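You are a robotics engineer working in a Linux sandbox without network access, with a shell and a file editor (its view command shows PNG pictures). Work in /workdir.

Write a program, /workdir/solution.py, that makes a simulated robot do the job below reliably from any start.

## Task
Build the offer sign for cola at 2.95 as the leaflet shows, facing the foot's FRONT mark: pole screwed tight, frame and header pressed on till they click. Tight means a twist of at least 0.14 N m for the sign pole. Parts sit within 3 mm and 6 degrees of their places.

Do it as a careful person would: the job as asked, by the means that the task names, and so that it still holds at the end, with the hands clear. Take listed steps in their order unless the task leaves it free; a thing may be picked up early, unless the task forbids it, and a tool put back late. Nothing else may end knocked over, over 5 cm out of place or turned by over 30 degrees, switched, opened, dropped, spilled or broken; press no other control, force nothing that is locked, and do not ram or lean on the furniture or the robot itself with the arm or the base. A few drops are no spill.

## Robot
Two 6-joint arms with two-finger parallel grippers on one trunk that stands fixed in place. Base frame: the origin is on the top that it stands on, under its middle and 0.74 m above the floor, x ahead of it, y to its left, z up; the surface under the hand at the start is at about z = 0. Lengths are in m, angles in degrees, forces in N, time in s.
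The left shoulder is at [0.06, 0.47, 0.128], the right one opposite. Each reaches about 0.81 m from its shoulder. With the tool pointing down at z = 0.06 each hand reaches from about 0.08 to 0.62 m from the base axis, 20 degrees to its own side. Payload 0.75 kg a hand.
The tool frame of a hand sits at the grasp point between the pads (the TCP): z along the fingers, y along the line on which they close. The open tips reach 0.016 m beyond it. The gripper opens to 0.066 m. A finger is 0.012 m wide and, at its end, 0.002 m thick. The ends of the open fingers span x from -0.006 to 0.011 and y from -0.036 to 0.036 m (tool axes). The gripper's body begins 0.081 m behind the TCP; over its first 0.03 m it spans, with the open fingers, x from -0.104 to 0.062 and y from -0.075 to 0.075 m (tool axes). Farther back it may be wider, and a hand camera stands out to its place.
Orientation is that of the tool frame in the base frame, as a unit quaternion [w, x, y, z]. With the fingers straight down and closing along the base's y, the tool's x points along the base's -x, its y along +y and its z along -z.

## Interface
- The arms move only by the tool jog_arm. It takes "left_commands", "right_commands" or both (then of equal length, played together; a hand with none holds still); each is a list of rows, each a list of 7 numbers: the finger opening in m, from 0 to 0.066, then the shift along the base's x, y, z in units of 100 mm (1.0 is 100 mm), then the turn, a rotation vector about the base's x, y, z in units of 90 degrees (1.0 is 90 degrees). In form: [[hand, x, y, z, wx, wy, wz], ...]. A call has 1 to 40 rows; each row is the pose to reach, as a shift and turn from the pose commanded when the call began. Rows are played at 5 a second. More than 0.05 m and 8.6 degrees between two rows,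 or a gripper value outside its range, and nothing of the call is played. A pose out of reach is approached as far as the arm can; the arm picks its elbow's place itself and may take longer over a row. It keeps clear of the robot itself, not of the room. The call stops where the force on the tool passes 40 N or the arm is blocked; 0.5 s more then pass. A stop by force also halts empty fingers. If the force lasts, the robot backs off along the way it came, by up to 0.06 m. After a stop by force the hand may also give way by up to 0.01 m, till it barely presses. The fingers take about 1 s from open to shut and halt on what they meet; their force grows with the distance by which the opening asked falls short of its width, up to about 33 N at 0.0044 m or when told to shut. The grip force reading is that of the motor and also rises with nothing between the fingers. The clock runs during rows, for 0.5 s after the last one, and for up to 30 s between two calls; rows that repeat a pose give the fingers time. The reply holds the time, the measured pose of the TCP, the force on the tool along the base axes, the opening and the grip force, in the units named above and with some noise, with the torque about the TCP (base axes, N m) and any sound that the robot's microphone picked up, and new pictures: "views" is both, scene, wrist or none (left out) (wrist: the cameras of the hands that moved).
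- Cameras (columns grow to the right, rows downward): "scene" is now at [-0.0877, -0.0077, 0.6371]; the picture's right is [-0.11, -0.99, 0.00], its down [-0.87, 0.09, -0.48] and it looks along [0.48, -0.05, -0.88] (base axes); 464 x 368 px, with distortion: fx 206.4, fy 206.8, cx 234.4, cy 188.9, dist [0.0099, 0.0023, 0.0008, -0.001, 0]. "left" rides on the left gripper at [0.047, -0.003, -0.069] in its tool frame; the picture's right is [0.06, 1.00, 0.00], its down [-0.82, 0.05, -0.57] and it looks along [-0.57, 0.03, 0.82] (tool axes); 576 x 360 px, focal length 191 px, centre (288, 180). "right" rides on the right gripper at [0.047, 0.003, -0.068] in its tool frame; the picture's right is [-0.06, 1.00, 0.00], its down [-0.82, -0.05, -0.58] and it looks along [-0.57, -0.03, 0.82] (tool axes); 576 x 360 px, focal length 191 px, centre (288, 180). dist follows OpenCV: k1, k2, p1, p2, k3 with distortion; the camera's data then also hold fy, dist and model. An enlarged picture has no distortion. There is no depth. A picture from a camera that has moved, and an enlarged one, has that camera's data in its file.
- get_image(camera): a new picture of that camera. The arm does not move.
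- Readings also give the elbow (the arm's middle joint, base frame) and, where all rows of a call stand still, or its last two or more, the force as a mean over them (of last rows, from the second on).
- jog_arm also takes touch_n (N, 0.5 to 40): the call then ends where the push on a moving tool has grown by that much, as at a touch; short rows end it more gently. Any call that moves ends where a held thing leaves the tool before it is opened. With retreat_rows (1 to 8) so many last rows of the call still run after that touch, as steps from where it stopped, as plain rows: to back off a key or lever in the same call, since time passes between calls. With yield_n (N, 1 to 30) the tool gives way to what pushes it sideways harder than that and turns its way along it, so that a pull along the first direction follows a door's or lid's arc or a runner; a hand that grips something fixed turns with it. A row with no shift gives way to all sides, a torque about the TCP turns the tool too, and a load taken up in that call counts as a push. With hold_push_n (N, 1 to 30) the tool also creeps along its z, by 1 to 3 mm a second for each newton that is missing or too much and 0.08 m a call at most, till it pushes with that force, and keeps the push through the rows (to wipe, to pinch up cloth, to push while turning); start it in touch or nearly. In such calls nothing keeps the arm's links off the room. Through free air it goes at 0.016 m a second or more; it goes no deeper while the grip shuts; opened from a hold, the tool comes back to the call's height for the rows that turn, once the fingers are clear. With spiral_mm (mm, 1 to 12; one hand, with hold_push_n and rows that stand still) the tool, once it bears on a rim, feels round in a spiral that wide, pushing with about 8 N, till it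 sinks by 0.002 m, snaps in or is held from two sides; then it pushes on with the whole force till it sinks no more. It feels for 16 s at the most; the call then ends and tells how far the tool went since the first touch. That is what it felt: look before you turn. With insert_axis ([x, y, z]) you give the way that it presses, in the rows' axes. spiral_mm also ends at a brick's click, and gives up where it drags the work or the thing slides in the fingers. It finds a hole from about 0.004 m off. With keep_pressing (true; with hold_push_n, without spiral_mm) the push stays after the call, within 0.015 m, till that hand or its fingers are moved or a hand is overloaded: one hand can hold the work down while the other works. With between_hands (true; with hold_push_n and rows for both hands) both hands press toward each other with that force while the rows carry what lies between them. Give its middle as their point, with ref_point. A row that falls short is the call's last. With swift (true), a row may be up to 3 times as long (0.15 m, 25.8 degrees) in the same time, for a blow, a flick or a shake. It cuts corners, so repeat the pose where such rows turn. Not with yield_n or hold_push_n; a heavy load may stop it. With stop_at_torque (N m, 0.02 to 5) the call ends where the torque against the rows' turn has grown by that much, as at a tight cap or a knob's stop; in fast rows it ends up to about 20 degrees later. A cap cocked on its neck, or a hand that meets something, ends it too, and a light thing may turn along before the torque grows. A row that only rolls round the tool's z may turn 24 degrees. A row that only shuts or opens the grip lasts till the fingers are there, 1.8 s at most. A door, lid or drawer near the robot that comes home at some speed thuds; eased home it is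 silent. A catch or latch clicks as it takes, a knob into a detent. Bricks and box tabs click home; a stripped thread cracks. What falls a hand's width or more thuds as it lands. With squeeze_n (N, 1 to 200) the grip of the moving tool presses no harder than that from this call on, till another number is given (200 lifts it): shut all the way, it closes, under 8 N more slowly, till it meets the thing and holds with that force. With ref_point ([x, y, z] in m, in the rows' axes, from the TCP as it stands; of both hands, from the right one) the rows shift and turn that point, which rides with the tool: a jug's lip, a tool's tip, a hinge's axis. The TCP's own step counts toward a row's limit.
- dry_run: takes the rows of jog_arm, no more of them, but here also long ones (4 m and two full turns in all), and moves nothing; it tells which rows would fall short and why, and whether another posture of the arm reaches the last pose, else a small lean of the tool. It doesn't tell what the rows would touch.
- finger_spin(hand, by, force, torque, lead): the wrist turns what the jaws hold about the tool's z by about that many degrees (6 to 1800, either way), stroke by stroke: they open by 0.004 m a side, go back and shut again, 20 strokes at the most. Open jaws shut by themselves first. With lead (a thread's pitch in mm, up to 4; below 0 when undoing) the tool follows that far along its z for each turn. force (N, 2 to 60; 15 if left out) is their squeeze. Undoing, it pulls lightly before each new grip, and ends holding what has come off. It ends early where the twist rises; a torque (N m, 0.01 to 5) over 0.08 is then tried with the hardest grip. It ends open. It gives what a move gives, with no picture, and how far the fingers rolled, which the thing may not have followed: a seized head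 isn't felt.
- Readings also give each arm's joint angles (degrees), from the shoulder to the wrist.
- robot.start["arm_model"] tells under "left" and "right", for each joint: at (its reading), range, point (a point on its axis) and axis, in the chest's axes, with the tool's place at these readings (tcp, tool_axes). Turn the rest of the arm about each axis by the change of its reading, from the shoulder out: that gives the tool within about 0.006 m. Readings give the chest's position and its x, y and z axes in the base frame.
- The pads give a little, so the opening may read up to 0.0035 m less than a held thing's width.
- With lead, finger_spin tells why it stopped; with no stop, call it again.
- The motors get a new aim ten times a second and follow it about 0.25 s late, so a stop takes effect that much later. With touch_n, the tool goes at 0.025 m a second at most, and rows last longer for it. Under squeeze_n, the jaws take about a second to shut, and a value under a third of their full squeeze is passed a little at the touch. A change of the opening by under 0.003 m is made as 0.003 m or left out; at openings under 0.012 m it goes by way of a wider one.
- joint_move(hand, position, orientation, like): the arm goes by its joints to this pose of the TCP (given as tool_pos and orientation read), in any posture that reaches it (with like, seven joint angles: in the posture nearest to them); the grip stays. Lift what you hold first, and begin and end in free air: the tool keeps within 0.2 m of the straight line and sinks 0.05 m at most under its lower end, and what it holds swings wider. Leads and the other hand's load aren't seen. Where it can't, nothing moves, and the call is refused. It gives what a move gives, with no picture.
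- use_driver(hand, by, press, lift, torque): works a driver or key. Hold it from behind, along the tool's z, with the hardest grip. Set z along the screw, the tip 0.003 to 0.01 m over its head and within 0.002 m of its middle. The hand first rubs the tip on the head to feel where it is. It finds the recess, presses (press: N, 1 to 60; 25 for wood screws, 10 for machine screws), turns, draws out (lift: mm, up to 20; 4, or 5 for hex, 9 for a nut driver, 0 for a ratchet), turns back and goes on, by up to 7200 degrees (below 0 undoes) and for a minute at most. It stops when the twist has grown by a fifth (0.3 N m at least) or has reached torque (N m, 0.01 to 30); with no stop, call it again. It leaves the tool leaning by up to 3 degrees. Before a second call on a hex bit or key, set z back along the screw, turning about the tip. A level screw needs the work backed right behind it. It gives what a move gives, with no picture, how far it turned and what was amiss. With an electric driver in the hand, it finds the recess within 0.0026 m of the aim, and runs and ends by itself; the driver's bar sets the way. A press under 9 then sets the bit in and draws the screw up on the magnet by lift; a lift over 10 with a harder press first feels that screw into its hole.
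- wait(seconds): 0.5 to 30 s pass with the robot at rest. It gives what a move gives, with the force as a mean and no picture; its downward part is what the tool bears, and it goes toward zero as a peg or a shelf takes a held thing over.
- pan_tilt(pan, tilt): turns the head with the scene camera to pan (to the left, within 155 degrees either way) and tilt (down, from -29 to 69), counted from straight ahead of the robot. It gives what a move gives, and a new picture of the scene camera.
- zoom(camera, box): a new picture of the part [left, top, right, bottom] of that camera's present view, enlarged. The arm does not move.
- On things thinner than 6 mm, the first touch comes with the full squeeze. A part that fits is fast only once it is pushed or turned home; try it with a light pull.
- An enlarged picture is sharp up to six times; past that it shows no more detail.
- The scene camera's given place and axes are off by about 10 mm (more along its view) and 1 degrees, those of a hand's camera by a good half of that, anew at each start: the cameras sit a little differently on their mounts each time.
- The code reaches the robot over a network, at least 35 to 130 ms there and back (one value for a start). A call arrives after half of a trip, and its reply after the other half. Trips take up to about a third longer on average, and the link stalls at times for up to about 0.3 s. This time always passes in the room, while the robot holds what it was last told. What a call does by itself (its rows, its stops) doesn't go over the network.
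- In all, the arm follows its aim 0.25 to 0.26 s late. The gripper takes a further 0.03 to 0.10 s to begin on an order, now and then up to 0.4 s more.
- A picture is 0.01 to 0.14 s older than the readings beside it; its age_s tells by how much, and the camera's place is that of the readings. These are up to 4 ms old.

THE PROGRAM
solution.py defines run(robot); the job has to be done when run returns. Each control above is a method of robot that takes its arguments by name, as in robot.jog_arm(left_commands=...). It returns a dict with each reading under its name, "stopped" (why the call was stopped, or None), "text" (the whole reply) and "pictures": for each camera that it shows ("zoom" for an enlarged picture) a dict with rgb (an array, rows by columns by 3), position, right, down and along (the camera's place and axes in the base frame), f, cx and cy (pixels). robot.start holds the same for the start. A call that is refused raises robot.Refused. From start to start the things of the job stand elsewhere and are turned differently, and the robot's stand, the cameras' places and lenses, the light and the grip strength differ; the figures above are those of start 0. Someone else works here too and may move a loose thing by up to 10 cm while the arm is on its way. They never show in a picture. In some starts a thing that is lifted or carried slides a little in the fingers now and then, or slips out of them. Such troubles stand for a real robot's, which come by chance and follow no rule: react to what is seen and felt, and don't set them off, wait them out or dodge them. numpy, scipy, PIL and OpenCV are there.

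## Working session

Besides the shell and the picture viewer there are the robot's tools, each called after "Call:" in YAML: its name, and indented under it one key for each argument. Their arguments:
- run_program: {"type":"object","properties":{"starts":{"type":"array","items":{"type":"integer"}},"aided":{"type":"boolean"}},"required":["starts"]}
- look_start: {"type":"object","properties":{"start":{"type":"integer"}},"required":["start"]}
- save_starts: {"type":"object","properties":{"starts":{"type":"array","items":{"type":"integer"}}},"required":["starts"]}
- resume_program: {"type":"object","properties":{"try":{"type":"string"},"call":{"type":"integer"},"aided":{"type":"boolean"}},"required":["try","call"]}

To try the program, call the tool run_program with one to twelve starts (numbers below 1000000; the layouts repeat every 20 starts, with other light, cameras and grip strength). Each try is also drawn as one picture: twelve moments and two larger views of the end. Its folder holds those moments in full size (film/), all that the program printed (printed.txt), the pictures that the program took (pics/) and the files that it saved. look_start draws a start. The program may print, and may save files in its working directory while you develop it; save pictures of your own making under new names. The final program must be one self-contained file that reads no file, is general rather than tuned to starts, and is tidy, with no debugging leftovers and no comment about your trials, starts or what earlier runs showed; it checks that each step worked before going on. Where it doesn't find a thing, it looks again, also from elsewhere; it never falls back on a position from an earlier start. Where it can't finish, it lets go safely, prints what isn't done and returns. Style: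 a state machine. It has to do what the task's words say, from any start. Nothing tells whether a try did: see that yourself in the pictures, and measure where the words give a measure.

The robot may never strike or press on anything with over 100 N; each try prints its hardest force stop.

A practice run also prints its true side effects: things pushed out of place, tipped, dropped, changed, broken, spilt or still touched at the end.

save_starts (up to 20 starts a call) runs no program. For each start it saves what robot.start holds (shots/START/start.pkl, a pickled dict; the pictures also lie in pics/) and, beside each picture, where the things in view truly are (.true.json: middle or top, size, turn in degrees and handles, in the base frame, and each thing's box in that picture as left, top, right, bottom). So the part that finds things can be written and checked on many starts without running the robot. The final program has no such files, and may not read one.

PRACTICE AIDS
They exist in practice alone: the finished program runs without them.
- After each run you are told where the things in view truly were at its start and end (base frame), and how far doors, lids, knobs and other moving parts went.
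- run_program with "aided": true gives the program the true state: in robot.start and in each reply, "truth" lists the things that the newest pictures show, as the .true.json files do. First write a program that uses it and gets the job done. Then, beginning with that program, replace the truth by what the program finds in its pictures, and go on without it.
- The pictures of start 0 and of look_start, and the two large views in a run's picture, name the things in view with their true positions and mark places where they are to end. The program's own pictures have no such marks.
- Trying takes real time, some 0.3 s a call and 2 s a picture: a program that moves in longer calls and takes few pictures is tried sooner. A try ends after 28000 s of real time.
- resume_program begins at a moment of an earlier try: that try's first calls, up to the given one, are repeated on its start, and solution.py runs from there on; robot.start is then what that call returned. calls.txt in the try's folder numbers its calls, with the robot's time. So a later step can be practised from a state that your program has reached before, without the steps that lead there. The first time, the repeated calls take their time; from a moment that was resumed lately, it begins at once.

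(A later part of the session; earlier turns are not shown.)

Call:
run_program:
  starts: [13,0]

```text
start 13: the program ran to its end; ended at 738 s after 533 calls; force stops 0; side effects: none; picture: runs/023_start13/film.png
truly, at the start (base frame, m): sign foot middle [0.263, 0.002, 0.016], turned -63.0 degrees; cola tile middle [0.353, -0.239, 0.043], turned -122.0 degrees; number two tile middle [0.258, -0.288, 0.043], turned -122.0 degrees; number nine tile middle [0.223, -0.24, 0.043], turned -122.0 degrees; number five tile middle [0.313, -0.2, 0.043], turned -122.0 degrees; sign pole middle [0.139, 0.091, 0.037], turned -94.0 degrees; price frame middle [0.207, 0.282, 0.042], turned -67.0 degrees; sign header middle [0.34, 0.227, 0.019], turned -114.0 degrees; number three tile middle [0.255, -0.19, 0.043], turned -122.0 degrees; number seven tile middle [0.285, -0.244, 0.043], turned -122.0 degrees; tea tile middle [0.311, -0.307, 0.043], turned -122.0 degrees; tile holder middle [0.285, -0.244, 0.011], turned -122.0 degrees; leaflet middle [0.574, -0.053, 0.133], turned -101.0 degrees
truly, at the end (base frame, m): sign foot middle [0.26, 0.009, 0.016], turned -65.0 degrees; cola tile middle [0.234, 0.063, 0.131], turned -64.0 degrees; number two tile middle [0.258, 0.014, 0.131], turned -63.0 degrees; number nine tile middle [0.277, -0.026, 0.131], turned -65.0 degrees; number five tile middle [0.294, -0.06, 0.131], turned -64.0 degrees; sign pole middle [0.26, 0.009, 0.055], turned -3.0 degrees; price frame middle [0.26, 0.009, 0.123], turned -64.0 degrees; sign header middle [0.26, 0.009, 0.176], turned -64.0 degrees; tea tile middle [0.302, -0.314, 0.043], turned -121.0 degrees; number seven tile middle [0.276, -0.252, 0.043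], turned -122.0 degrees; tile holder middle [0.276, -0.252, 0.011], turned -122.0 degrees; number three tile middle [0.245, -0.197, 0.043], turned -122.0 degrees
rame: q 0.66 off [ 0.   0.  -0.1  0.   0.  -0. ] chi 0 
    #512 right sees header: q 0.61 off [ 0.  -0.3  1.7 -1.1 -0.1  0. ] chi 13 
      frame on foot [ 0.2 -0.4  0.3 -0.2 -0.   0.4]
    #512 MISPLACED [-0.9  0.1 16.2 -0.5  0.1  0.2] in hand [-1.3 -0.7 -2.3  1.1 -3.  -0.2]
      there? False [-0.9  0.1  1.2 -0.5  0.1  0.2]
    #513 arrive left: [ 0.2 -0.5  0.1  0.1 -0.   0. ]
    #515 left sees foot: q 0.89 off [ 0.2  0.1  1.  -0.  -0.1 -0. ] chi 4 
    #515 left sees frame: q 0.00 off [0. 0. 0. 0. 0. 0.] chi 0 REJECTED
    #515 left sees header: q 0.78 off [-0.3  0.5 -1.   0.8  0.5  0. ] chi 1 
    #517 right sees foot: q 0.00 off [0. 0. 0. 0. 0. 0.] chi 0 REJECTED
    #517 right sees frame: q 0.65 off [ 0.   0.  -0.1  0.  -0.  -0. ] chi 0 
    #517 right sees header: q 0.61 off [ 0.2 -0.5  1.6 -0.9 -0.3  0. ] chi 11 
      frame on foot [ 0.2 -0.4  0.3 -0.2 -0.   0.4]
    #517 MISPLACED [-0.6 -0.2 14.4 -0.3  0.1  0.1] in hand [-1.4 -0.9 -2.3  1.4 -2.9 -0.3]
      there? True [-0.6 -0.2 -0.6 -0.3  0.1  0.1]
    #518 push -8: off [ 0.4 -0.2  2.2 -0.5 -0.1  0.3] F [3.8, -8.0, 15.0]
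    #520 left sees foot: q 0.94 off [-0.1  0.3  0.9 -0.1 -0.   0. ] chi 2 
    #520 left sees frame: q 0.00 off [0. 0. 0. 0. 0. 0.] chi 0 REJECTED
    #520 left sees header: q 0.78 off [ 0.2  0.1 -0.5  0.2  0.4  0. ] chi 3 
    #522 right sees foot: q 0.00 off [0. 0. 0. 0. 0. 0.] chi 0 REJECTED
    #522 right sees frame: q 0.59 off [ 0.1 -0.2 -0.1 -0.  -0.   0. ] chi 1 
    #522 right sees header: q 0.67 off [ 0.2  0.1  1.8 -0.5 -0.   0. ] chi 12 
      frame on foot [ 0.2 -0.4  0.2 -0.2 -0.   0.3]
    #522 MISPLACED [-0.2  0.5  2.2 -0.7 -0.5  0.2] in hand [-1.6 -1.  -2.7  1.8 -3.  -0.4]
    #524 jog_arm t=723.7 stopped=None | heard: snap
    #524 push -14: off [ 0.9 -0.4  1.4 -0.8 -0.1  0.4] F [6.8, -14.0, 19.3]
== check header #527 t=728.3 cpu=116 
    #529 left sees foot: q 0.95 off [ 0.1  0.   0.1 -0.   0.  -0. ] chi 0 
    #529 left sees frame: q 0.92 off [ 0.6  0.3  0.  -0.1  0.3  0.8] chi 6 
    #529 left sees header: q 0.78 off [ 0.2 -0.2  1.3 -0.2 -0.  -0.6] chi 1 
    #531 right sees foot: q 0.00 off [0. 0. 0. 0. 0. 0.] chi 0 REJECTED
    #531 right sees frame: q 0.58 off [-0.9 -0.7 -0.1  0.  -0.  -0.4] chi 4 
    #531 right sees header: q 0.63 off [0.4 0.2 0.7 0.2 0.1 0.2] chi 3 
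      frame on foot [ 0.2 -0.3  0.2 -0.2 -0.   0.9]
    #531 MISPLACED [ 0.1  0.4  1.9 -0.  -0.  -0.4]  [ 0.1  0.4  1.9 -0.  -0.  -0.4]
== finish  #531 t=728.3 cpu=117 
The sign is built.

start 0: the program ran to its end; ended at 964 s after 587 calls; force stops 0; side effects: none; picture: runs/023_start0/film.png
truly, at the start (base frame, m): sign foot middle [0.262, -0.074, 0.016], turned 81.0 degrees; cola tile middle [0.312, -0.307, 0.043], turned -126.0 degrees; number two tile middle [0.214, -0.35, 0.043], turned -126.0 degrees; number nine tile middle [0.182, -0.3, 0.043], turned -126.0 degrees; number five tile middle [0.274, -0.265, 0.043], turned -126.0 degrees; sign pole middle [0.2, 0.124, 0.013], turned 146.0 degrees; price frame middle [0.327, 0.174, 0.008], turned -105.0 degrees; sign header middle [0.423, 0.104, 0.008], turned 91.0 degrees; tea tile middle [0.265, -0.372, 0.043], turned -126.0 degrees; number seven tile middle [0.244, -0.307, 0.043], turned -126.0 degrees; number three tile middle [0.216, -0.251, 0.043], turned -126.0 degrees; tile holder middle [0.244, -0.307, 0.011], turned -126.0 degrees; leaflet middle [0.615, -0.093, 0.133], turned -96.0 degrees
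truly, at the end (base frame, m): sign foot middle [0.261, -0.074, 0.016], turned 81.0 degrees; cola tile middle [0.253, -0.133, 0.131], turned 81.0 degrees; sign pole middle [0.261, -0.074, 0.055], turned 75.0 degrees; price frame middle [0.261, -0.074, 0.123], turned 81.0 degrees; sign header middle [0.261, -0.074, 0.176], turned -99.0 degrees; tea tile middle [0.256, -0.381, 0.043], turned -125.0 degrees; number seven tile middle [0.234, -0.317, 0.043], turned -125.0 degrees; tile holder middle [0.234, -0.317, 0.011], turned -125.0 degrees; number three tile middle [0.207, -0.261, 0.043], turned -125.0 degrees
D [-0.2 -0.2  2.3 -0.1 -0.1 -0.1]  [-0.2 -0.2  2.3 -0.1 -0.1 -0.1]
Setback in check: the header does not sit in its place.
== recover header #564 t=918.2 cpu=123 
== survey header #566 t=925.6 cpu=123 
== check header #566 t=925.6 cpu=123 
    #569 right sees foot: q 0.65 off [ 0.2 -0.1 -0.  -0.  -0.   0. ] chi 1 
    #569 right sees frame: q 0.00 off [0. 0. 0. 0. 0. 0.] chi 0 REJECTED
    #569 right sees header: q 0.00 off [0. 0. 0. 0. 0. 0.] chi 0 REJECTED
    #571 left sees foot: q 0.98 off [-0.2  0.2  0.1  0.   0.   0. ] chi 0 
    #571 left sees frame: q 0.89 off [ 0.  -0.  -0.   0.   0.1  0. ] chi 0 
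    #571 left sees header: q 0.91 off [-0.2 -0.1 -0.2  0.  -0.1 -0. ] chi 1 
      frame on foot [ 0.1 -0.3  0.6 -0.1  0.   0.2]
    #571 MISPLACED [-0.2 -0.1  2.3 -0.1 -0.1 -0.1]  [-0.2 -0.1  2.3 -0.1 -0.1 -0.1]
Setback in check: the header does not sit in its place.
== recover header #571 t=931.0 cpu=125 
== survey header #573 t=938.4 cpu=125 
== check header #573 t=938.4 cpu=125 
    #576 right sees foot: q 0.66 off [ 0.1 -0.1 -0.   0.  -0.  -0. ] chi 0 
    #576 right sees frame: q 0.00 off [0. 0. 0. 0. 0. 0.] chi 0 REJECTED
    #576 right sees header: q 0.00 off [0. 0. 0. 0. 0. 0.] chi 0 REJECTED
    #578 left sees foot: q 0.97 off [ 0.2  0.1  0.2 -0.  -0.   0. ] chi 0 
    #578 left sees frame: q 0.89 off [ 0.1 -0.  -0.   0.   0.1  0. ] chi 0 
    #578 left sees header: q 0.91 off [-0.1 -0.1 -0.2  0.  -0.1 -0. ] chi 1 
      frame on foot [ 0.1 -0.3  0.6 -0.1  0.   0.2]
    #578 MISPLACED [-0.2 -0.1  2.3 -0.1 -0.1 -0.1]  [-0.2 -0.1  2.3 -0.1 -0.1 -0.1]
Setback in check: the header does not sit in its place.
== recover header #578 t=943.8 cpu=126 
== survey header #580 t=951.2 cpu=126 
== check header #580 t=951.2 cpu=126 
    #583 right sees foot: q 0.66 off [ 0.1 -0.  -0.   0.  -0.  -0. ] chi 0 
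    #583 right sees frame: q 0.00 off [0. 0. 0. 0. 0. 0.] chi 0 REJECTED
    #583 right sees header: q 0.00 off [0. 0. 0. 0. 0. 0.] chi 0 REJECTED
    #585 left sees foot: q 0.98 off [-0.3  0.2  0.2  0.   0.  -0. ] chi 0 
    #585 left sees frame: q 0.88 off [ 0.1  0.  -0.   0.   0.1  0. ] chi 0 
    #585 left sees header: q 0.91 off [-0.2 -0.1 -0.2  0.  -0.1 -0. ] chi 1 
      frame on foot [ 0.1 -0.3  0.6 -0.   0.   0.2]
    #585 MISPLACED [-0.2 -0.1  2.3 -0.1 -0.1 -0.1]  [-0.2 -0.1  2.3 -0.1 -0.1 -0.1]
Setback in check: the header does not sit in its place.
== give_up header #585 t=956.6 cpu=127 
== finish header #587 t=964.1 cpu=127 
Not done: header.
```

```bash
cd /workdir && ls && ls src dev runs | head -120 && wc -l src/*
```

```text
dev
pics
runs
shots
solution.py
src
start0
dev:
base.py
bench.py
dbg.py
e1.py
e2.py
e3.py
e4.py
e5.py
e6.py
ed.py
err_005_start0.pkl
err_005_start11.pkl
err_005_start3.pkl
fits.py
found_0.pkl
found_1.pkl
found_10.pkl
found_11.pkl
found_12.pkl
found_13.pkl
found_14.pkl
found_15.pkl
found_16.pkl
found_17.pkl
found_18.pkl
found_19.pkl
found_2.pkl
found_3.pkl
found_4.pkl
found_5.pkl
found_6.pkl
found_7.pkl
found_8.pkl
found_9.pkl
g1.py
g10.py
g11.py
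g2.py
g3.py
g4.py
g5.py
g6.py
g7.py
g8.py
g9.py
geo.py
k1.py
k2.py
kin0.py
lib.py
log.sh
mk.py
mont.py
off.py
p1.py
p2.py
p3.py
p4.py
p5.py
p6.py
p7.py
p8.py
p9.py
q1.py
s1.py
src_v1
src_v2
sv.py
t_plan.py
t_pole.py
t_survey.py
tmp_rect.pkl
vis0.py
vis1.py

runs:
002_start0
003_start2
004_start0
005_start0
005_start11
005_start3
006_start11
007_start11
007_start20
008_start13
009_start13
010_start13
011_start13
012_start13
013_start13
014_start13
015_start13
016_start13
017_start13
018_start0
018_start1
018_start2
018_start3
018_start4
018_start5
018_start6
018_start7
018_start8
018_start9
019_start10
019_start11
019_start12
019_start13
019_start14
019_start15
019_start16
019_start17
019_start18
019_start19
020_start6
021_start13
022_start13
023_start0
   91 src/a_geom.py
  198 src/b_shapes.py
  155 src/c_vision.py
   45 src/d_arm.py
   99 src/e_world.py
  107 src/f_space.py
  236 src/g_cell.py
  174 src/h_survey.py
  208 src/i_plan.py
  314 src/j_job.py
 1627 total
```

```bash
cd /workdir && cat src/a_geom.py src/b_shapes.py
```

```text
import functools
import itertools
from collections import namedtuple

import cv2
import numpy as np
from scipy.spatial import ConvexHull
from scipy.spatial.transform import Rotation

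MM = 0.001
DEG = np.pi / 180
HANDS = ("left", "right")
OTHER = {"left": "right", "right": "left"}
DOWN = np.diag([-1.0, 1.0, -1.0])
X, Y, Z = np.eye(3)
RANDOM = np.random.default_rng(0)


# ---------------------------------------------------------------- geometry

def unit(v):
    v = np.asarray(v, float)
    return v / np.maximum(np.linalg.norm(v, axis=-1, keepdims=True), 1e-12)


def rot(v):
    return Rotation.from_rotvec(v).as_matrix()


def rotvec(R):
    return Rotation.from_matrix(R).as_rotvec()


def turn(axis, angle):
    """Rotation matrices about one coordinate axis; angle in radians, one or many."""
    c, s = np.cos(angle), np.sin(angle)
    i, j = (axis + 1) % 3, (axis + 2) % 3
    R = np.zeros(np.shape(angle) + (3, 3))
    R[..., axis, axis] = 1
    R[..., i, i], R[..., j, j], R[..., j, i], R[..., i, j] = c, c, s, -s
    return R


def rx(degrees):
    return turn(0, degrees * DEG)


def ry(degrees):
    return turn(1, degrees * DEG)


def rz(degrees):
    return turn(2, degrees * DEG)


def pose(p=(0, 0, 0), R=np.eye(3)):
    T = np.eye(4)
    T[:3, :3], T[:3, 3] = R, p
    return T


def at(x=0, y=0, z=0, R=np.eye(3)):
    """A pose given in millimetres."""
    return pose(np.array([x, y, z]) * MM, R)


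def inv(T):
    return pose(-T[:3, :3].T @ T[:3, 3], T[:3, :3].T)


def apply(T, points):
    """Points carried by one pose, or by each of many."""
    return np.asarray(points) @ np.swapaxes(T[..., :3, :3], -1, -2) + (T[:3, 3] if T.ndim == 2 else T[:, None, :3, 3])


def offset(T, origin):
    """Shift and rotation vector, in the parent's axes, that take origin to T."""
    return np.r_[T[:3, 3] - origin[:3, 3], rotvec(T[:3, :3] @ origin[:3, :3].T)]


def moved(T, step):
    return pose(T[:3, 3] + step[:3], rot(step[3:]) @ T[:3, :3])


def yaw_of(T):
    return np.arctan2(T[1, 0], T[0, 0]) / DEG


def spread(x, y, z, wx, wy, wz):
    """Standard deviations of a pose, given in millimetres and degrees."""
    return np.array([x * MM, y * MM, z * MM, wx * DEG, wy * DEG, wz * DEG])


# ---------------------------------------------------------------- models of the parts

CREASE, STEP, OUTLINE, MARK = range(4)
DARK = (-1 / 3, -1 / 3, -1 / 3)


class Shape:
    """A solid of boxes (x0 x1 y0 y1 z0 z1 rounding) and upright cylinders (r z0 z1), in mm.

    Wires are further edges (from, to, outward, kind). The tint is the colour direction in
    which the part differs from its background. The hull is what collisions are tested on.
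    """

    def __init__(self, boxes=(), cylinders=(), wires=(), tint=None, hull=None, prints=()):
        boxes = np.array(boxes, float).reshape(-1, 7) * MM
        self.lo, self.hi, self.rounding = boxes[:, 0:6:2], boxes[:, 1:6:2], boxes[:, 6]
        self.cylinders = np.array(cylinders, float).reshape(-1, 3) * MM
        self.wires, self.tint, self.prints, self.samples = wires, tint, prints, {}
        posts = [(-r, r, -r, r, z0, z1) for r, z0, z1 in self.cylinders]
        hull = [*boxes[:, :6], *posts] if hull is None else np.array(hull) * MM
        self.hull = np.reshape(hull, (-1, 3, 2))
        self.corners = np.array([c for box in self.hull for c in itertools.product(*box)] + [np.array(wire[1]) * MM for wire in wires]
                                + [np.array(wire[0]) * MM for wire in wires])

    def first_hit(self, eye, points):
        """Where the rays from the eye (0) through the points (1) first meet the solid."""
        rays = points - eye
        rays = np.where(np.abs(rays) < 1e-9, 1e-9, rays)
        spans = []
        for lo, hi, r in zip(self.lo, self.hi, self.rounding):
            a, b = (lo + 0.3 * r - eye) / rays, (hi - 0.3 * r - eye) / rays
            spans.append((np.minimum(a, b).max(1), np.maximum(a, b).min(1)))
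        for r, z0, z1 in self.cylinders + np.array([-0.1, 0.1, -0.1]) * MM:
            square, along = (rays[:, :2] ** 2).sum(1), rays[:, :2] @ eye[:2]
            root = np.sqrt(np.maximum(along ** 2 - square * (eye[:2] @ eye[:2] - r * r), 0))
            a, b = (z0 - eye[2]) / rays[:, 2], (z1 - eye[2]) / rays[:, 2]
            spans.append((np.maximum((-along - root) / square, np.minimum(a, b)),
                          np.minimum((-along + root) / square, np.maximum(a, b))))
        hit = np.full(len(points), np.inf)
        for enter, leave in spans:
            hit = np.where((enter < leave) & (enter > 0), np.minimum(hit, enter), hit)
        return hit

    def ridges(self, step):
        """Points on the edges where two faces meet: place, direction, both normals, rounding."""
        if step not in self.samples:
            rows, axes = [np.zeros((0, 13))], np.eye(3)
            for lo, hi, r in zip(self.lo, self.hi, self.rounding):
                for a, si, sj in itertools.product(range(3), (-1, 1), (-1, 1)):
                    n1, n2, length = si * axes[(a + 1) % 3], sj * axes[(a + 2) % 3], hi[a] - lo[a] - 2 * r
                    middle = (lo + hi) / 2 + (n1 + n2) * ((hi - lo) / 2 - r)
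                    rows.append([[*(middle + axes[a] * length * (f - 0.5)), *axes[a], *n1, *n2, r]
                                 for f in fractions(length / step)])
            for r, z0, z1 in self.cylinders:
                angles = 2 * np.pi * fractions(max(12, 2 * np.pi * r / step))
                rows.append([[r * c, r * s, z, -s, c, 0, c, s, 0, 0, 0, up, 0]
                             for c, s in zip(np.cos(angles), np.sin(angles)) for z, up in ((z0, -1), (z1, 1))])
            self.samples[step] = np.split(np.vstack(rows), [3, 6, 9, 12], axis=1)
        return self.samples[step]

    def edges(self, eye, step):
        """The edge points that the eye sees: place, direction, outward direction and kind."""
        points, along, n1, n2, r = self.ridges(step)
        sight = unit(eye - points)
        faces = ((sight * n1).sum(1) > 0).astype(int) + ((sight * n2).sum(1) > 0)
        out = unit(np.cross(along, sight))
        out *= np.sign((out * (n1 + n2)).sum(1))[:, None]
        points = points + r * np.where(faces[:, None] == 2, unit(n1 + n2), out)
        found = [[a[faces > 0] for a in (points, along, out, np.where(faces == 2, CREASE, STEP))]]
        lines = [(np.array(a) * MM, np.array(b) * MM, o, kind) for a, b, o, kind in self.wires]
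        for (r, z0, z1), side in itertools.product(self.cylinders, (-1, 1)):
            if np.hypot(*eye[:2]) > r:
                o = turn(2, np.arctan2(eye[1], eye[0]) + side * np.arccos(r / np.hypot(*eye[:2])))[:, 0]
                lines.append((o * r + [0, 0, z0], o * r + [0, 0, z1], o, STEP))
        for a, b, o, kind in lines:
            f = fractions(max(2, np.linalg.norm(b - a) / step))[:, None]
            found.append([a + f * (b - a), unit(b - a) + 0 * f, unit(o) + 0 * f, np.full(len(f), kind)])
        points, along, out, kind = (np.concatenate(a) for a in zip(*found))
        seen = self.first_hit(eye, points) > 1 - 0.8 * MM / np.linalg.norm(points - eye, axis=1)
        points, along, out, kind = (a[seen] for a in (points, along, out, kind))
        free = np.isinf(self.first_hit(eye, points + out * 0.8 * MM))
        return points, along, out, np.where((kind == STEP) & free, OUTLINE, kind)


class Convex:
    """The convex solid round some points."""

    def __init__(self, points):
        self.planes = ConvexHull(points).equations

    def first_hit(self, eye, points):
        slope = (points - eye) @ self.planes[:, :3].T + 1e-12
        crossing = -(self.planes @ np.r_[eye, 1]) / slope
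        enter, leave = np.where(slope < 0, crossing, 0).max(1), np.where(slope > 0, crossing, np.inf).min(1)
        return np.where(enter < leave, enter, np.inf)


class Print:
    """A pattern, from light (.) to dark (#), on a face whose pose has x to the right and z up."""

    def __init__(self, T, width, height, rows):
        ink = np.array([[".-+#".index(c) for c in row] for row in rows.split()], float)
        x, z = np.meshgrid((fractions(ink.shape[1]) - 0.5) * width, (0.5 - fractions(len(ink))) * height)
        self.points, self.normal = apply(T, np.stack([x, 0 * x, z], -1).reshape(-1, 3) * MM), -T[:3, 1]
        self.cell, self.pattern = min(width / ink.shape[1], height / len(ink)) * MM, unit(ink.mean() - ink.ravel())


def fractions(count):
    count = max(1, round(count))
    return (np.arange(count) + 0.5) / count


def label(x, y0, y1, z):
    """The four edges of a bright label on a dark top."""
    return [((-x, y0, z), (x, y0, z), (0, -1, 0), MARK), ((-x, y1, z), (x, y1, z), (0, 1, 0), MARK),
            ((-x, y0, z), (-x, y1, z), (-1, 0, 0), MARK), ((x, y0, z), (x, y1, z), (1, 0, 0), MARK)]


def fingers(width):
    """The outline of both fingertips as the hand's own camera sees it, in the tool frame."""
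    wires = []
    for side in (-1, 1):
        for a, b, out in (((7, 0, 16), (-1.4, 0, 16), (0, -1, 0.5)),
                          ((7.8 + 0.6, 2.7, 13), (7.8 + 4.3, 11.1, -6), (1, 1, 1)),
                          ((-2.2 - 1.4, 0.35, 12), (-2.2 - 12.4, 3.4, -19), (-1, -1, 0))):
            a, b = ((np.array(p) + [0, width / MM / 2, 0]) * [1, side, 1] for p in (a, b))
            wires.append((a, b, np.array(out) * [1, side, 1], OUTLINE))
    return Shape(wires=wires, tint=DARK)


OFFER = """
..............................................................
.+#+#+-###+-##++-###+-#--###--#-.....+###-+##+-###-+##+-####-.
.+#----#-+#-#+..+#-+#+#--#+#--#+....-#+-#-+#-.-#+..+#..-#++#-.
..+#+.-####-###-+#-..-#-+#-#+-#+....-#+-#-+##+-###-+##+-####..
.-+-#+-#+-.-#+..+#-+#+#-+#+#+-#+....-#+-#-+#..-#+..+#-.-#++#-.
.+#+#++#-..-##+-+#+##+#++#+##-#+--..-#++#-+#..-#+..+#+--#++#-.
..-+-.---...-+--.-+---+---.---+++-...-++-.--...+-..-++------..
"""
DIGITS = """
...---.. ........ ..----.. .------. ........
..####+. ..+##+-. .-#+++-. .+#####. ..+##+..
.+#..+#. .+#--#+. .+#..... .....#+. .-#--++.
.....+#. ..-..+#. .+#-+-.. ....+#.. .+#..+#.
....+#-. ...-+#-. .+####+. ....#-.. .+#-.+#-
...+#-.. ...+##-. .--..+#. ...+#... .-##+##-
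..+#-... .....+#- ..-..+#- ..-#+... ..----#-
.+#+---. -##-.+#- .##--##- ..-#---- --+-.+#.
-+#####- -+####+- --####-- --+#---- --####--
-------- ---+++-- -------- -------- ---++---
"""
STEPS = """
.----------.................
.-----------................
--...---....--+....--+...-+.
.....---...----...----...-+-
..............-......-+-....
..........-...-###++.-#-....
.-++--....+...-+####.-++++-.
.#####+...-........-.--++++.
....--.-+++++-...-..........
........-----..++++-..++++-.
.................--....---..
-------+-...--.......------.
.-.....-...-..-++---........
...---..++---.+##+++-.......
.+++++-.----+.+##+++-.++++-.
.++++++.-+---.-++###--++++-.
.---+++.-++++....-...-####+.
..---.....-....##+#+..----..
.-++++-.-++++..---+-........
--.---.....--..............-
"""

# Parts have x along their length, their front toward -y, and their origin under their middle.
WEBS = ((-102, -93.9), (-26.7, -21.7), (11.5, 22.5), (55.7, 60.7), (93.9, 102))
POSTS = ((-101.5, -94.5, -2, 2, 62, 85), (94.5, 101.5, -2, 2, 62, 85))
SHAPES = {
    "leaflet": Shape(hull=[(-210, 210, 11.2 * i, 193, 0, 22.1 * (i + 1)) for i in range(12)],
                     prints=[Print(at(R=rx(-27)) @ at(z=150), 420, 300, STEPS)]),
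    "foot": Shape([(-80, 80, -50, 50, 2, 14, 2.8)], [(16.6, 14, 18), (3.75, 18, 30.5)], label(30.35, -44.5, -28.05, 14.3), DARK,
                  prints=[Print(at(0, -33, 14.3, rx(-90)), 60, 24, "### ... ...")]),
    "holder": Shape([(-85, 85, -75, 75, 0, 22, 0)], tint=(0.7, 0.1, -0.8)),
    "frame": Shape([(-102, 102, -12, 12, 0, 18, 0), (-102, 102, 2.5, 6, 18, 62, 0.8), *[(*p, 0.8) for p in POSTS],
                    *[(a, b, -2.4, 2.5, 18, 62, 0.8) for a, b in WEBS],
                    *[(max(a - 2.7, -102), min(b + 2.7, 102), -5.6, -2.4, 18, 62, 0.8) for a, b in WEBS]],
                   tint=(1, -0.5, -0.5), hull=[(-102, 102, -12, 12, 0, 18), (-102, 102, -6, 6, 18, 62), *POSTS],
                   prints=[Print(at(17, -5.6, 33.5), 21, 21, "### #.# ###")]),
    "header": Shape([(-106, 106, -8, 8, 0, 38, 0)], tint=(0.5, 0.5, -1),
                    prints=[Print(at(0, -8, 24), 124, 28, OFFER), Print(at(R=rx(90)), 180, 15, "...... ###### ......")]),
    "pole": Shape(cylinders=[(14.5, 0, 18), (11, 18, 61.8), (3.6, 61.8, 72.8), (2.6, 72.8, 74)]),
    "cola": Shape([(-33, 33, -2, 2, 0, 66, 0)]),
    "tea": Shape([(-33, 33, -2, 2, 0, 66, 0)]),
    **{name: Shape([(-16, 16, -2, 2, 0, 66, 0)], prints=[Print(at(0, -2, 27), 24, 30, " ".join(DIGITS.split()[i::5]))])
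       for i, name in enumerate(("two", "three", "five", "seven", "nine"))},
}
```

View /workdir/runs/023_start0/film.png

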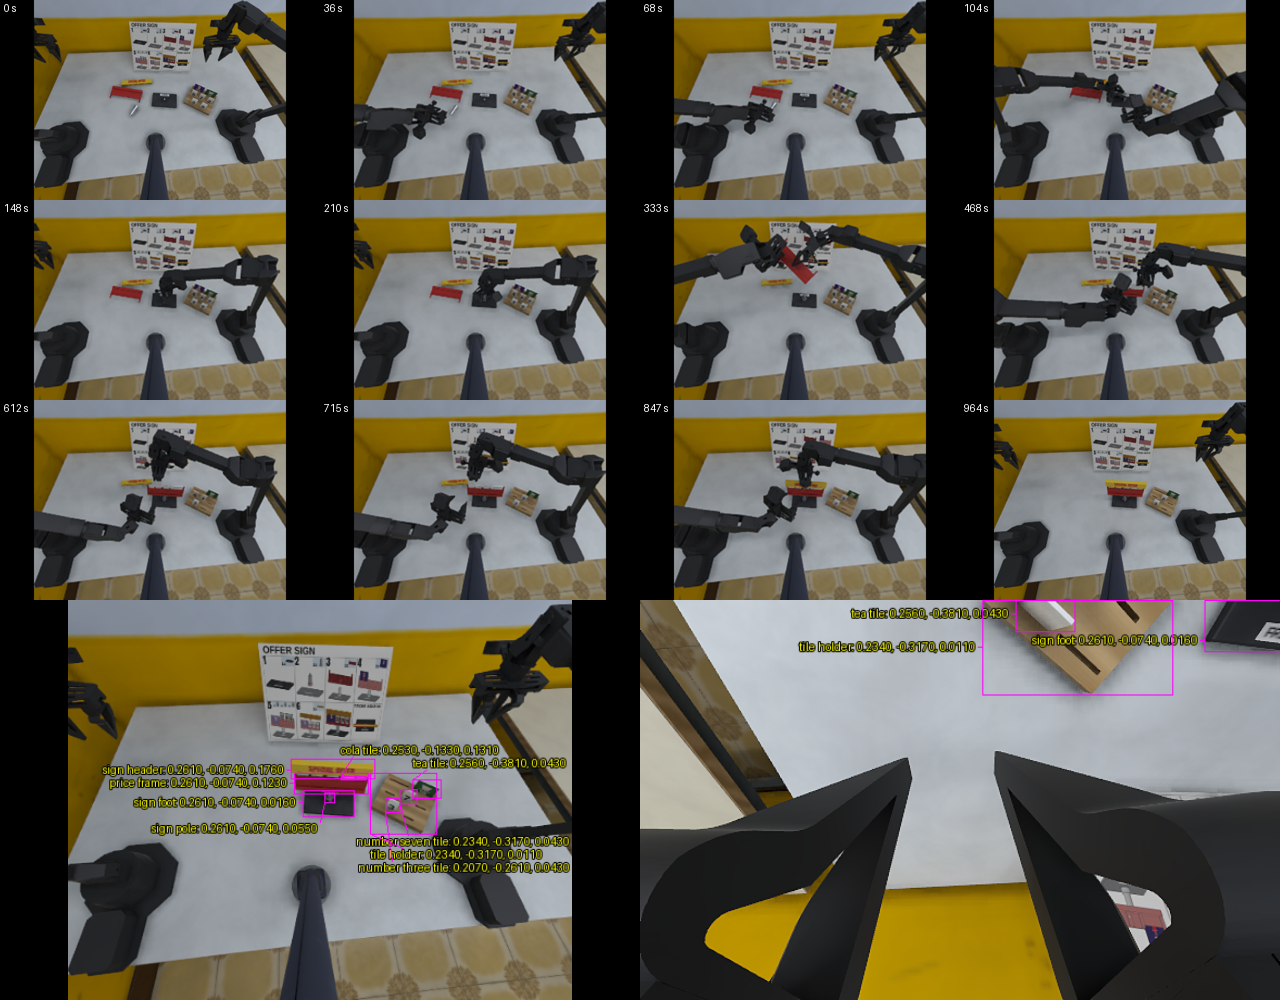

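```bash
cd /workdir && cat src/c_vision.py src/d_arm.py src/e_world.py
```

```text
# ---------------------------------------------------------------- fitting models to pictures

def read_camera(picture):
    U, _, Vt = np.linalg.svd(np.array([picture["right"], picture["down"], picture["along"]], float).T)
    return pose(picture["position"], U @ Vt)


class View:
    """A picture without distortion, with its camera's pose and the things that block its sight."""

    def __init__(self, picture, T, blockers=()):
        self.rgb, self.T, self.blockers = picture["rgb"], T, blockers
        self.f, self.centre = picture["f"], np.array([picture["cx"], picture["cy"]]) - 0.5
        self.image = cv2.GaussianBlur(self.rgb.astype(np.float32), (0, 0), 0.7)
        self.mask = np.zeros(self.rgb.shape[:2], np.uint8)
        self.mask[4:-4, 4:-4] = 1

    def project(self, points):
        Q = (points - self.T[:3, 3]) @ self.T[:3, :3]
        return Q[..., :2] / np.maximum(Q[..., 2:], 1e-3) * self.f + self.centre, Q[..., 2]

    def shows(self, uv):
        height, width = self.mask.shape
        return self.mask[np.clip(uv[..., 1], 0, height - 1).astype(int), np.clip(uv[..., 0], 0, width - 1).astype(int)] > 0

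    def ground(self, uv, height):
        """Where the rays through these pixels meet a level plane."""
        rays = np.c_[(uv - self.centre) / self.f, np.ones(len(uv))] @ self.T[:3, :3].T
        return self.T[:3, 3] + rays * (height - self.T[2, 3]) / np.minimum(rays[:, 2:], -0.05)

    def likeness(self, design, poses):
        """How well (-1 to 1) the picture shows a print, for each of many poses of its part."""
        uv, depth = self.project(apply(np.array(poses), design.points))
        green = cv2.GaussianBlur(self.image[..., 1], (0, 0), 0.3 * design.cell * self.f / max(np.median(depth), 0.05))
        values = cv2.remap(green, uv.astype(np.float32), None, cv2.INTER_LINEAR, borderMode=cv2.BORDER_REPLICATE)
        values -= values.mean(1, keepdims=True)
        return values @ design.pattern / np.sqrt((values ** 2).sum(1) + 16 * len(design.pattern))

    def cover(self, points):
        """Leaves out the part of the picture that these points enclose."""
        hull = cv2.convexHull(np.clip(self.project(points)[0], -1e4, 1e4).astype(np.int32))
        cv2.fillConvexPoly(self.mask, hull, 0)

    def outline(self, shape, T, step):
        """The shape's visible edge points: place, pixel, depth, outward normal, foreshortening, kind."""
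        eye = self.T[:3, 3]
        points, along, out, kind = shape.edges(apply(inv(T), eye), step)
        uv, depth = self.project(apply(T, points))
        tangent, outward = (self.project(apply(T, points + d * 1e-4))[0] - uv for d in (along, out))
        length = np.linalg.norm(tangent, axis=1) * np.maximum(depth, 1e-3) / (1e-4 * self.f)
        normal = unit(tangent[:, ::-1] * [-1, 1])
        normal *= np.sign((normal * outward).sum(1))[:, None]
        seen = (depth > 0.02) & (length > 0.1) & self.shows(uv)
        for other, U in self.blockers:
            U = inv(U)
            seen[seen] = other.first_hit(apply(U, eye), apply(U @ T, points[seen])) > 0.995
        return [a[seen] for a in (points, uv, depth, normal, np.minimum(length, 1), kind)]


def measure(view, shape, T, reach, step):
    """For each model edge point, how far off the nearest strong edge of the picture lies.

    Rows: the derivative by the pose (6), the distance and the search width in pixels,
    pixels per metre, the edge's strength (0 to 1), its foreshortening and its kind.
    """
    points, uv, depth, normal, length, kind = view.outline(shape, T, step)
    if not len(points):
        return np.zeros((0, 12))
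    width = np.maximum(reach * view.f / depth, 1.5)
    half = int(min(2 * width.max() + 6, 60))
    s, profile = np.arange(-half, half + 1), 0
    for aside in (-2, 0, 2):
        grid = (uv[:, None] + s[:, None] * normal[:, None] + aside * normal[:, None, ::-1] * [-1, 1]).astype(np.float32)
        profile = profile + cv2.remap(view.image, grid, None, cv2.INTER_LINEAR, borderMode=cv2.BORDER_REPLICATE) / 3
    slope = np.gradient(profile, axis=1)
    edge = np.linalg.norm(slope, axis=2) / np.sqrt(3)
    if shape.tint is not None:
        edge[kind == OUTLINE] = np.maximum(-slope[kind == OUTLINE] @ shape.tint, 0)
    edge[kind == MARK] = np.maximum(-slope[kind == MARK].mean(2), 0)
    middle = edge[:, 3:-3]
    peak = np.maximum(middle - np.minimum(edge[:, :-6], edge[:, 6:]), 0) * (middle >= edge[:, 2:-4]) * (middle > edge[:, 4:-2])
    power = peak ** 2 / (peak ** 2 + (1.5 if shape.tint is None else 3) ** 2)
    row, best = np.arange(len(peak)), (power * peak ** 0.25 * np.exp(-0.5 * (s[3:-3] / width[:, None]) ** 2)).argmax(1)
    a, b, c = (edge[row, best + i] for i in (2, 3, 4))
    distance = s[best + 3] + np.clip(0.5 * (a - c) / np.minimum(a - 2 * b + c, -1e-6), -0.5, 0.5)
    gradient = np.c_[normal, -(normal * (uv - view.centre)).sum(1) / view.f] * (view.f / depth[:, None]) @ view.T[:3, :3].T
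    lever = np.cross(points @ T[:3, :3].T, gradient)
    return np.c_[gradient, lever, distance, width, view.f / depth, power[row, best], length, kind]


class Fit:
    """A shape's pose fitted to pictures under a prior, with its information and its quality."""

    def __init__(self, views, shape, T, expected, prior, reaches, step):
        self.T, self.quality, self.information = T, 0.0, np.zeros((6, 6))
        for reach in reaches:
            rows = np.vstack([measure(view, shape, self.T, reach, step) for view in views])
            J, (distance, width, scale, strength, length, kind) = rows[:, :6], rows[:, 6:].T
            main = (kind >= OUTLINE) | (shape.tint is None)
            if length[main].sum() < 6:
                self.quality = 0.0
                return
            weight = strength * length * np.where(main, 0.5, 0.15) / (1 + (0.3 * width) ** 2 + (0.2 * MM * scale) ** 2)
            pull, x = prior @ offset(self.T, expected), np.zeros(6)
            for softness in (1.2, 1.2, 0.6, 0.6, 0.6, 0.6, 0.6):
                w = weight / (1 + ((distance - J @ x) / (softness * width)) ** 2) ** 2
                self.information = J.T @ (J * w[:, None])
                x = np.linalg.solve(self.information + prior, J.T @ (w * distance) - pull)
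            self.T = moved(self.T, x)
            match = strength / (1 + ((distance - J @ x) / (0.6 * width)) ** 4)
            self.quality = np.average(match[main], weights=length[main])


def guesses(view, shape, T, covariance, step, count=3000, keep=6):
    """Of many poses drawn round T, those whose outline lies best on the picture's edges."""
    points, uv, _, normal, _, kind = view.outline(shape, T, step)
    points, uv, normal, kind = (a[(kind >= OUTLINE) | (shape.tint is None)] for a in (points, uv, normal, np.maximum(kind, OUTLINE)))
    if len(points) < 6:
        return [T]
    steps = RANDOM.multivariate_normal(np.zeros(6), covariance, count)
    pixels = view.project(np.einsum("kij,nj->kni", rot(steps[:, 3:]), points @ T[:3, :3].T)
                          + (T[:3, 3] + steps[:, :3])[:, None])[0]
    u, v = (np.clip(pixels[..., i], 0, view.mask.shape[1 - i] - 1).astype(int) for i in (0, 1))
    blur = int(np.clip(np.median(np.linalg.norm(pixels - uv, axis=2)) / 8, 1, 6))
    sector = np.round(np.arctan2(normal[:, 1], normal[:, 0]) / (30 * DEG))
    score = np.zeros(u.shape, np.float32)
    for k in np.unique(kind):
        tint = shape.tint if k == OUTLINE else -np.array(DARK)
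        gy, gx = np.gradient(view.image @ np.float32(DARK if tint is None else tint))
        size = np.hypot(gx, gy) + 1e-6
        for i in np.unique(sector[kind == k]):
            cosine = -(gx * np.cos(i * 30 * DEG) + gy * np.sin(i * 30 * DEG)) / size
            response = np.float32(((np.abs(cosine) if tint is None else cosine) > 0.92) * size ** 2 / (size ** 2 + 25))
            response = cv2.GaussianBlur(cv2.dilate(response, np.ones((blur, blur))), (0, 0), blur)
            chosen = (sector == i) & (kind == k)
            score[:, chosen] = response[v[:, chosen], u[:, chosen]]
    total = np.where(view.mask[v, u] > 0, score, 0.15).mean(1)
    return [T] + [moved(T, steps[i]) for i in np.argsort(-total)[:keep]]


def locate(views, shape, expected, covariance):
    """Finds a shape near its expected pose; the first view shows the most of it."""
    step = 2 * MM if len(shape.hull) and np.ptp(shape.corners, axis=0).max() > 0.1 else MM
    prior = np.linalg.inv(covariance)

    def merit(fit):
        return fit.quality - 0.004 * offset(fit.T, expected) @ prior @ offset(fit.T, expected)

    starts = guesses(views[0], shape, expected, covariance, 2 * step)
    rough = [Fit(views[:1], shape, T, expected, prior, np.array(reaches) * MM, 2 * step)
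             for poses, reaches in ((starts[:3], (4, 3, 2, 1, 0.5)), (starts, (1.5, 1, 0.5))) for T in poses]
    return max((Fit(views, shape, fit.T, expected, prior, np.array([0.7, 0.5, 0.3]) * MM, step)
                for fit in sorted(rough, key=merit)[-2:]), key=merit)


# ---------------------------------------------------------------- the arms

SHOULDER = {"left": np.array([0.06, 0.47, 0.128]), "right": np.array([0.06, -0.47, 0.128])}
UPPER_ARM, FOREARM, HAND_LENGTH = np.array([0.06, 0, 0.3]), 0.3, 0.2
JOINT_RANGE = np.array([[-172, -100, 6, -172, 8, -172], [172, 68, 172, 172, 123, 172]]) * DEG


def links(hand, q):
    """Elbow, wrist and tool pose at joint angles q (one set or many)."""
    q = np.asarray(q)
    R = turn(2, q[..., 0]) @ turn(1, q[..., 1])
    elbow = SHOULDER[hand] + R @ UPPER_ARM
    R = R @ turn(1, q[..., 2])
    wrist = elbow + FOREARM * R[..., 2]
    T = np.zeros(q.shape[:-1] + (4, 4))
    T[..., :3, :3] = R @ turn(2, q[..., 3]) @ turn(1, q[..., 4]) @ turn(2, q[..., 5])
    T[..., :3, 3], T[..., 3, 3] = wrist + HAND_LENGTH * T[..., :3, 2], 1
    return elbow, wrist, T


def tool_at(hand, q):
    return links(hand, q)[2]


def joints_for(hand, T):
    """Joint angles for tool poses (one or many); a pose out of reach gives a stretched arm."""
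    T = np.asarray(T)
    w = T[..., :3, 3] - HAND_LENGTH * T[..., :3, 2] - SHOULDER[hand]
    upper, bend = np.linalg.norm(UPPER_ARM), np.arctan2(UPPER_ARM[0], UPPER_ARM[2])
    d, lean = np.linalg.norm(w, axis=-1), np.arctan2(np.hypot(w[..., 0], w[..., 1]), w[..., 2])
    first = lean - np.arccos(np.clip((upper ** 2 + d * d - FOREARM ** 2) / (2 * upper * d), -1, 1))
    second = lean + np.arccos(np.clip((FOREARM ** 2 + d * d - upper ** 2) / (2 * FOREARM * d), -1, 1))
    swing = np.arctan2(w[..., 1], w[..., 0])
    M = np.swapaxes(turn(2, swing) @ turn(1, second), -1, -2) @ T[..., :3, :3]
    return np.stack([swing, first - bend, second - first + bend, np.arctan2(M[..., 1, 2], M[..., 0, 2]),
                     np.arccos(np.clip(M[..., 2, 2], -1, 1)), np.arctan2(M[..., 2, 1], -M[..., 2, 0])], axis=-1)


def ease(q):
    """How far, in degrees, the joints stay inside their ranges, short of a stretched arm and of a wrist over the shoulder."""
    radius = (turn(1, q[..., 1]) @ UPPER_ARM)[..., 0] + FOREARM * np.sin(q[..., 1] + q[..., 2])
    limits = np.minimum(q - JOINT_RANGE[0], JOINT_RANGE[1] - q).min(-1)
    return np.min([limits, q[..., 2] - 26 * DEG, (radius - 0.07) / FOREARM], axis=0) / DEG


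# ---------------------------------------------------------------- what the robot knows

class Thing:
    def __init__(self, shape, parent, reference, index):
        self.shape, self.parent, self.reference, self.index = shape, parent, reference, index


class World:
    """A Kalman filter over the joints' zero errors, the cameras' mounts and the poses of the things.

    A thing's pose counts from its parent: the base (None), a hand or another thing.
    """

    def __init__(self):
        self.x, self.P, self.things, self.slots, self.joints = np.zeros(0), np.zeros((0, 0)), {}, {}, {}
        self.zero = {hand: self.grow(np.array([0.8, 0.8, 0.8, 2.5, 2.5, 3]) * DEG) for hand in HANDS}
        self.mount = {hand: self.grow(spread(5, 5, 5, 0.6, 0.6, 0.6)) for hand in HANDS}
        self.mount["scene"] = self.grow(spread(8, 8, 12, 1, 1, 1))

    def grow(self, sigma):
        self.x, self.P = np.r_[self.x, np.zeros(6)], np.pad(self.P, (0, 6))
        index = np.arange(len(self.x) - 6, len(self.x))
        self.P[index, index] = sigma ** 2
        return index

    def put(self, name, shape, parent, T, sigma):
        """Sets a thing down at T in its parent's frame, forgetting where it was."""
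        if name not in self.slots:
            self.slots[name] = self.grow(sigma)
        index = self.slots[name]
        self.x[index], self.P[index], self.P[:, index] = 0, 0, 0
        self.P[index, index] = sigma ** 2
        self.things[name] = Thing(shape, parent, T, index)

    def doubt(self, name, sigma):
        index = self.things[name].index
        self.P[index, index] += sigma ** 2

    def loosen(self, hand, angle):
        """The joints' errors change with the posture; angle is how far the arm moves."""
        self.P[self.zero[hand], self.zero[hand]] += (np.array([0.15, 0.2, 0.2, 0.5, 0.5, 0.3]) * DEG) ** 2 * min(angle, 1)

    def relative(self, name, x=None):
        """A thing's pose in its parent's frame. What a hand holds turns about the fingers."""
        thing = self.things[name]
        step = (self.x if x is None else x)[thing.index]
        return moved(np.eye(4), step) @ thing.reference if thing.parent in HANDS else moved(thing.reference, step)

    def place(self, name, x=None):
        """The true pose of a thing or of a hand's tool in the base frame."""
        x = self.x if x is None else x
        if name is None:
            return np.eye(4)
        if name in HANDS:
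            return tool_at(name, self.joints[name] + x[self.zero[name]])
        return self.place(self.things[name].parent, x) @ self.relative(name, x)

    def lineage(self, name):
        """The name and all that it rides on."""
        if name is None:
            return []
        return [name] + ([] if name in HANDS else self.lineage(self.things[name].parent))

    def riders(self, name):
        """All that rides on a thing or a hand."""
        direct = [other for other, thing in self.things.items() if thing.parent == name]
        return direct + [rider for other in direct for rider in self.riders(other)]

    def camera(self, camera, nominal, x=None):
        """A camera's true pose, from its nominal one in the tool frame (scene: in the base frame)."""
        error = moved(np.eye(4), (self.x if x is None else x)[self.mount[camera]])
        return self.place(camera if camera in HANDS else None, x) @ nominal @ error

    def expect(self, name, camera, nominal):
        """How the pose in which a camera sees a thing varies with the filter's state."""
        expected, eye = self.place(name), self.camera(camera, nominal)
        blocks = [self.zero[n] if n in HANDS else self.things[n].index for n in self.lineage(name)]
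        J = np.zeros((6, len(self.x)))
        for i in np.unique(np.r_[(*blocks, self.mount[camera], self.zero.get(camera, []))]).astype(int):
            x = self.x + 1e-6 * (np.arange(len(self.x)) == i)
            J[:, i] = offset(eye @ inv(self.camera(camera, nominal, x)) @ self.place(name, x), expected) / 1e-6
        slack = spread(0.15, 0.15, 0.15, 0.1, 0.1, 0.1) * (1 if camera in HANDS else 4)
        return J, J @ self.P @ J.T + np.diag(slack ** 2)

    def learn(self, name, J, covariance, fit):
        prior = np.linalg.inv(covariance)
        gain = self.P @ J.T @ prior
        self.x = self.x + gain @ offset(fit.T, self.place(name))
        self.P = self.P - gain @ (covariance - np.linalg.inv(prior + fit.information)) @ gain.T
        self.P = (self.P + self.P.T) / 2

    def hand_to(self, name, parent, sigma):
        """Makes a thing ride on another parent from where it is."""
        self.put(name, self.things[name].shape, parent, inv(self.place(parent)) @ self.place(name), sigma)

    def carried(self, hand):
        return [name for name in self.riders(hand) if name in SHAPES]
```

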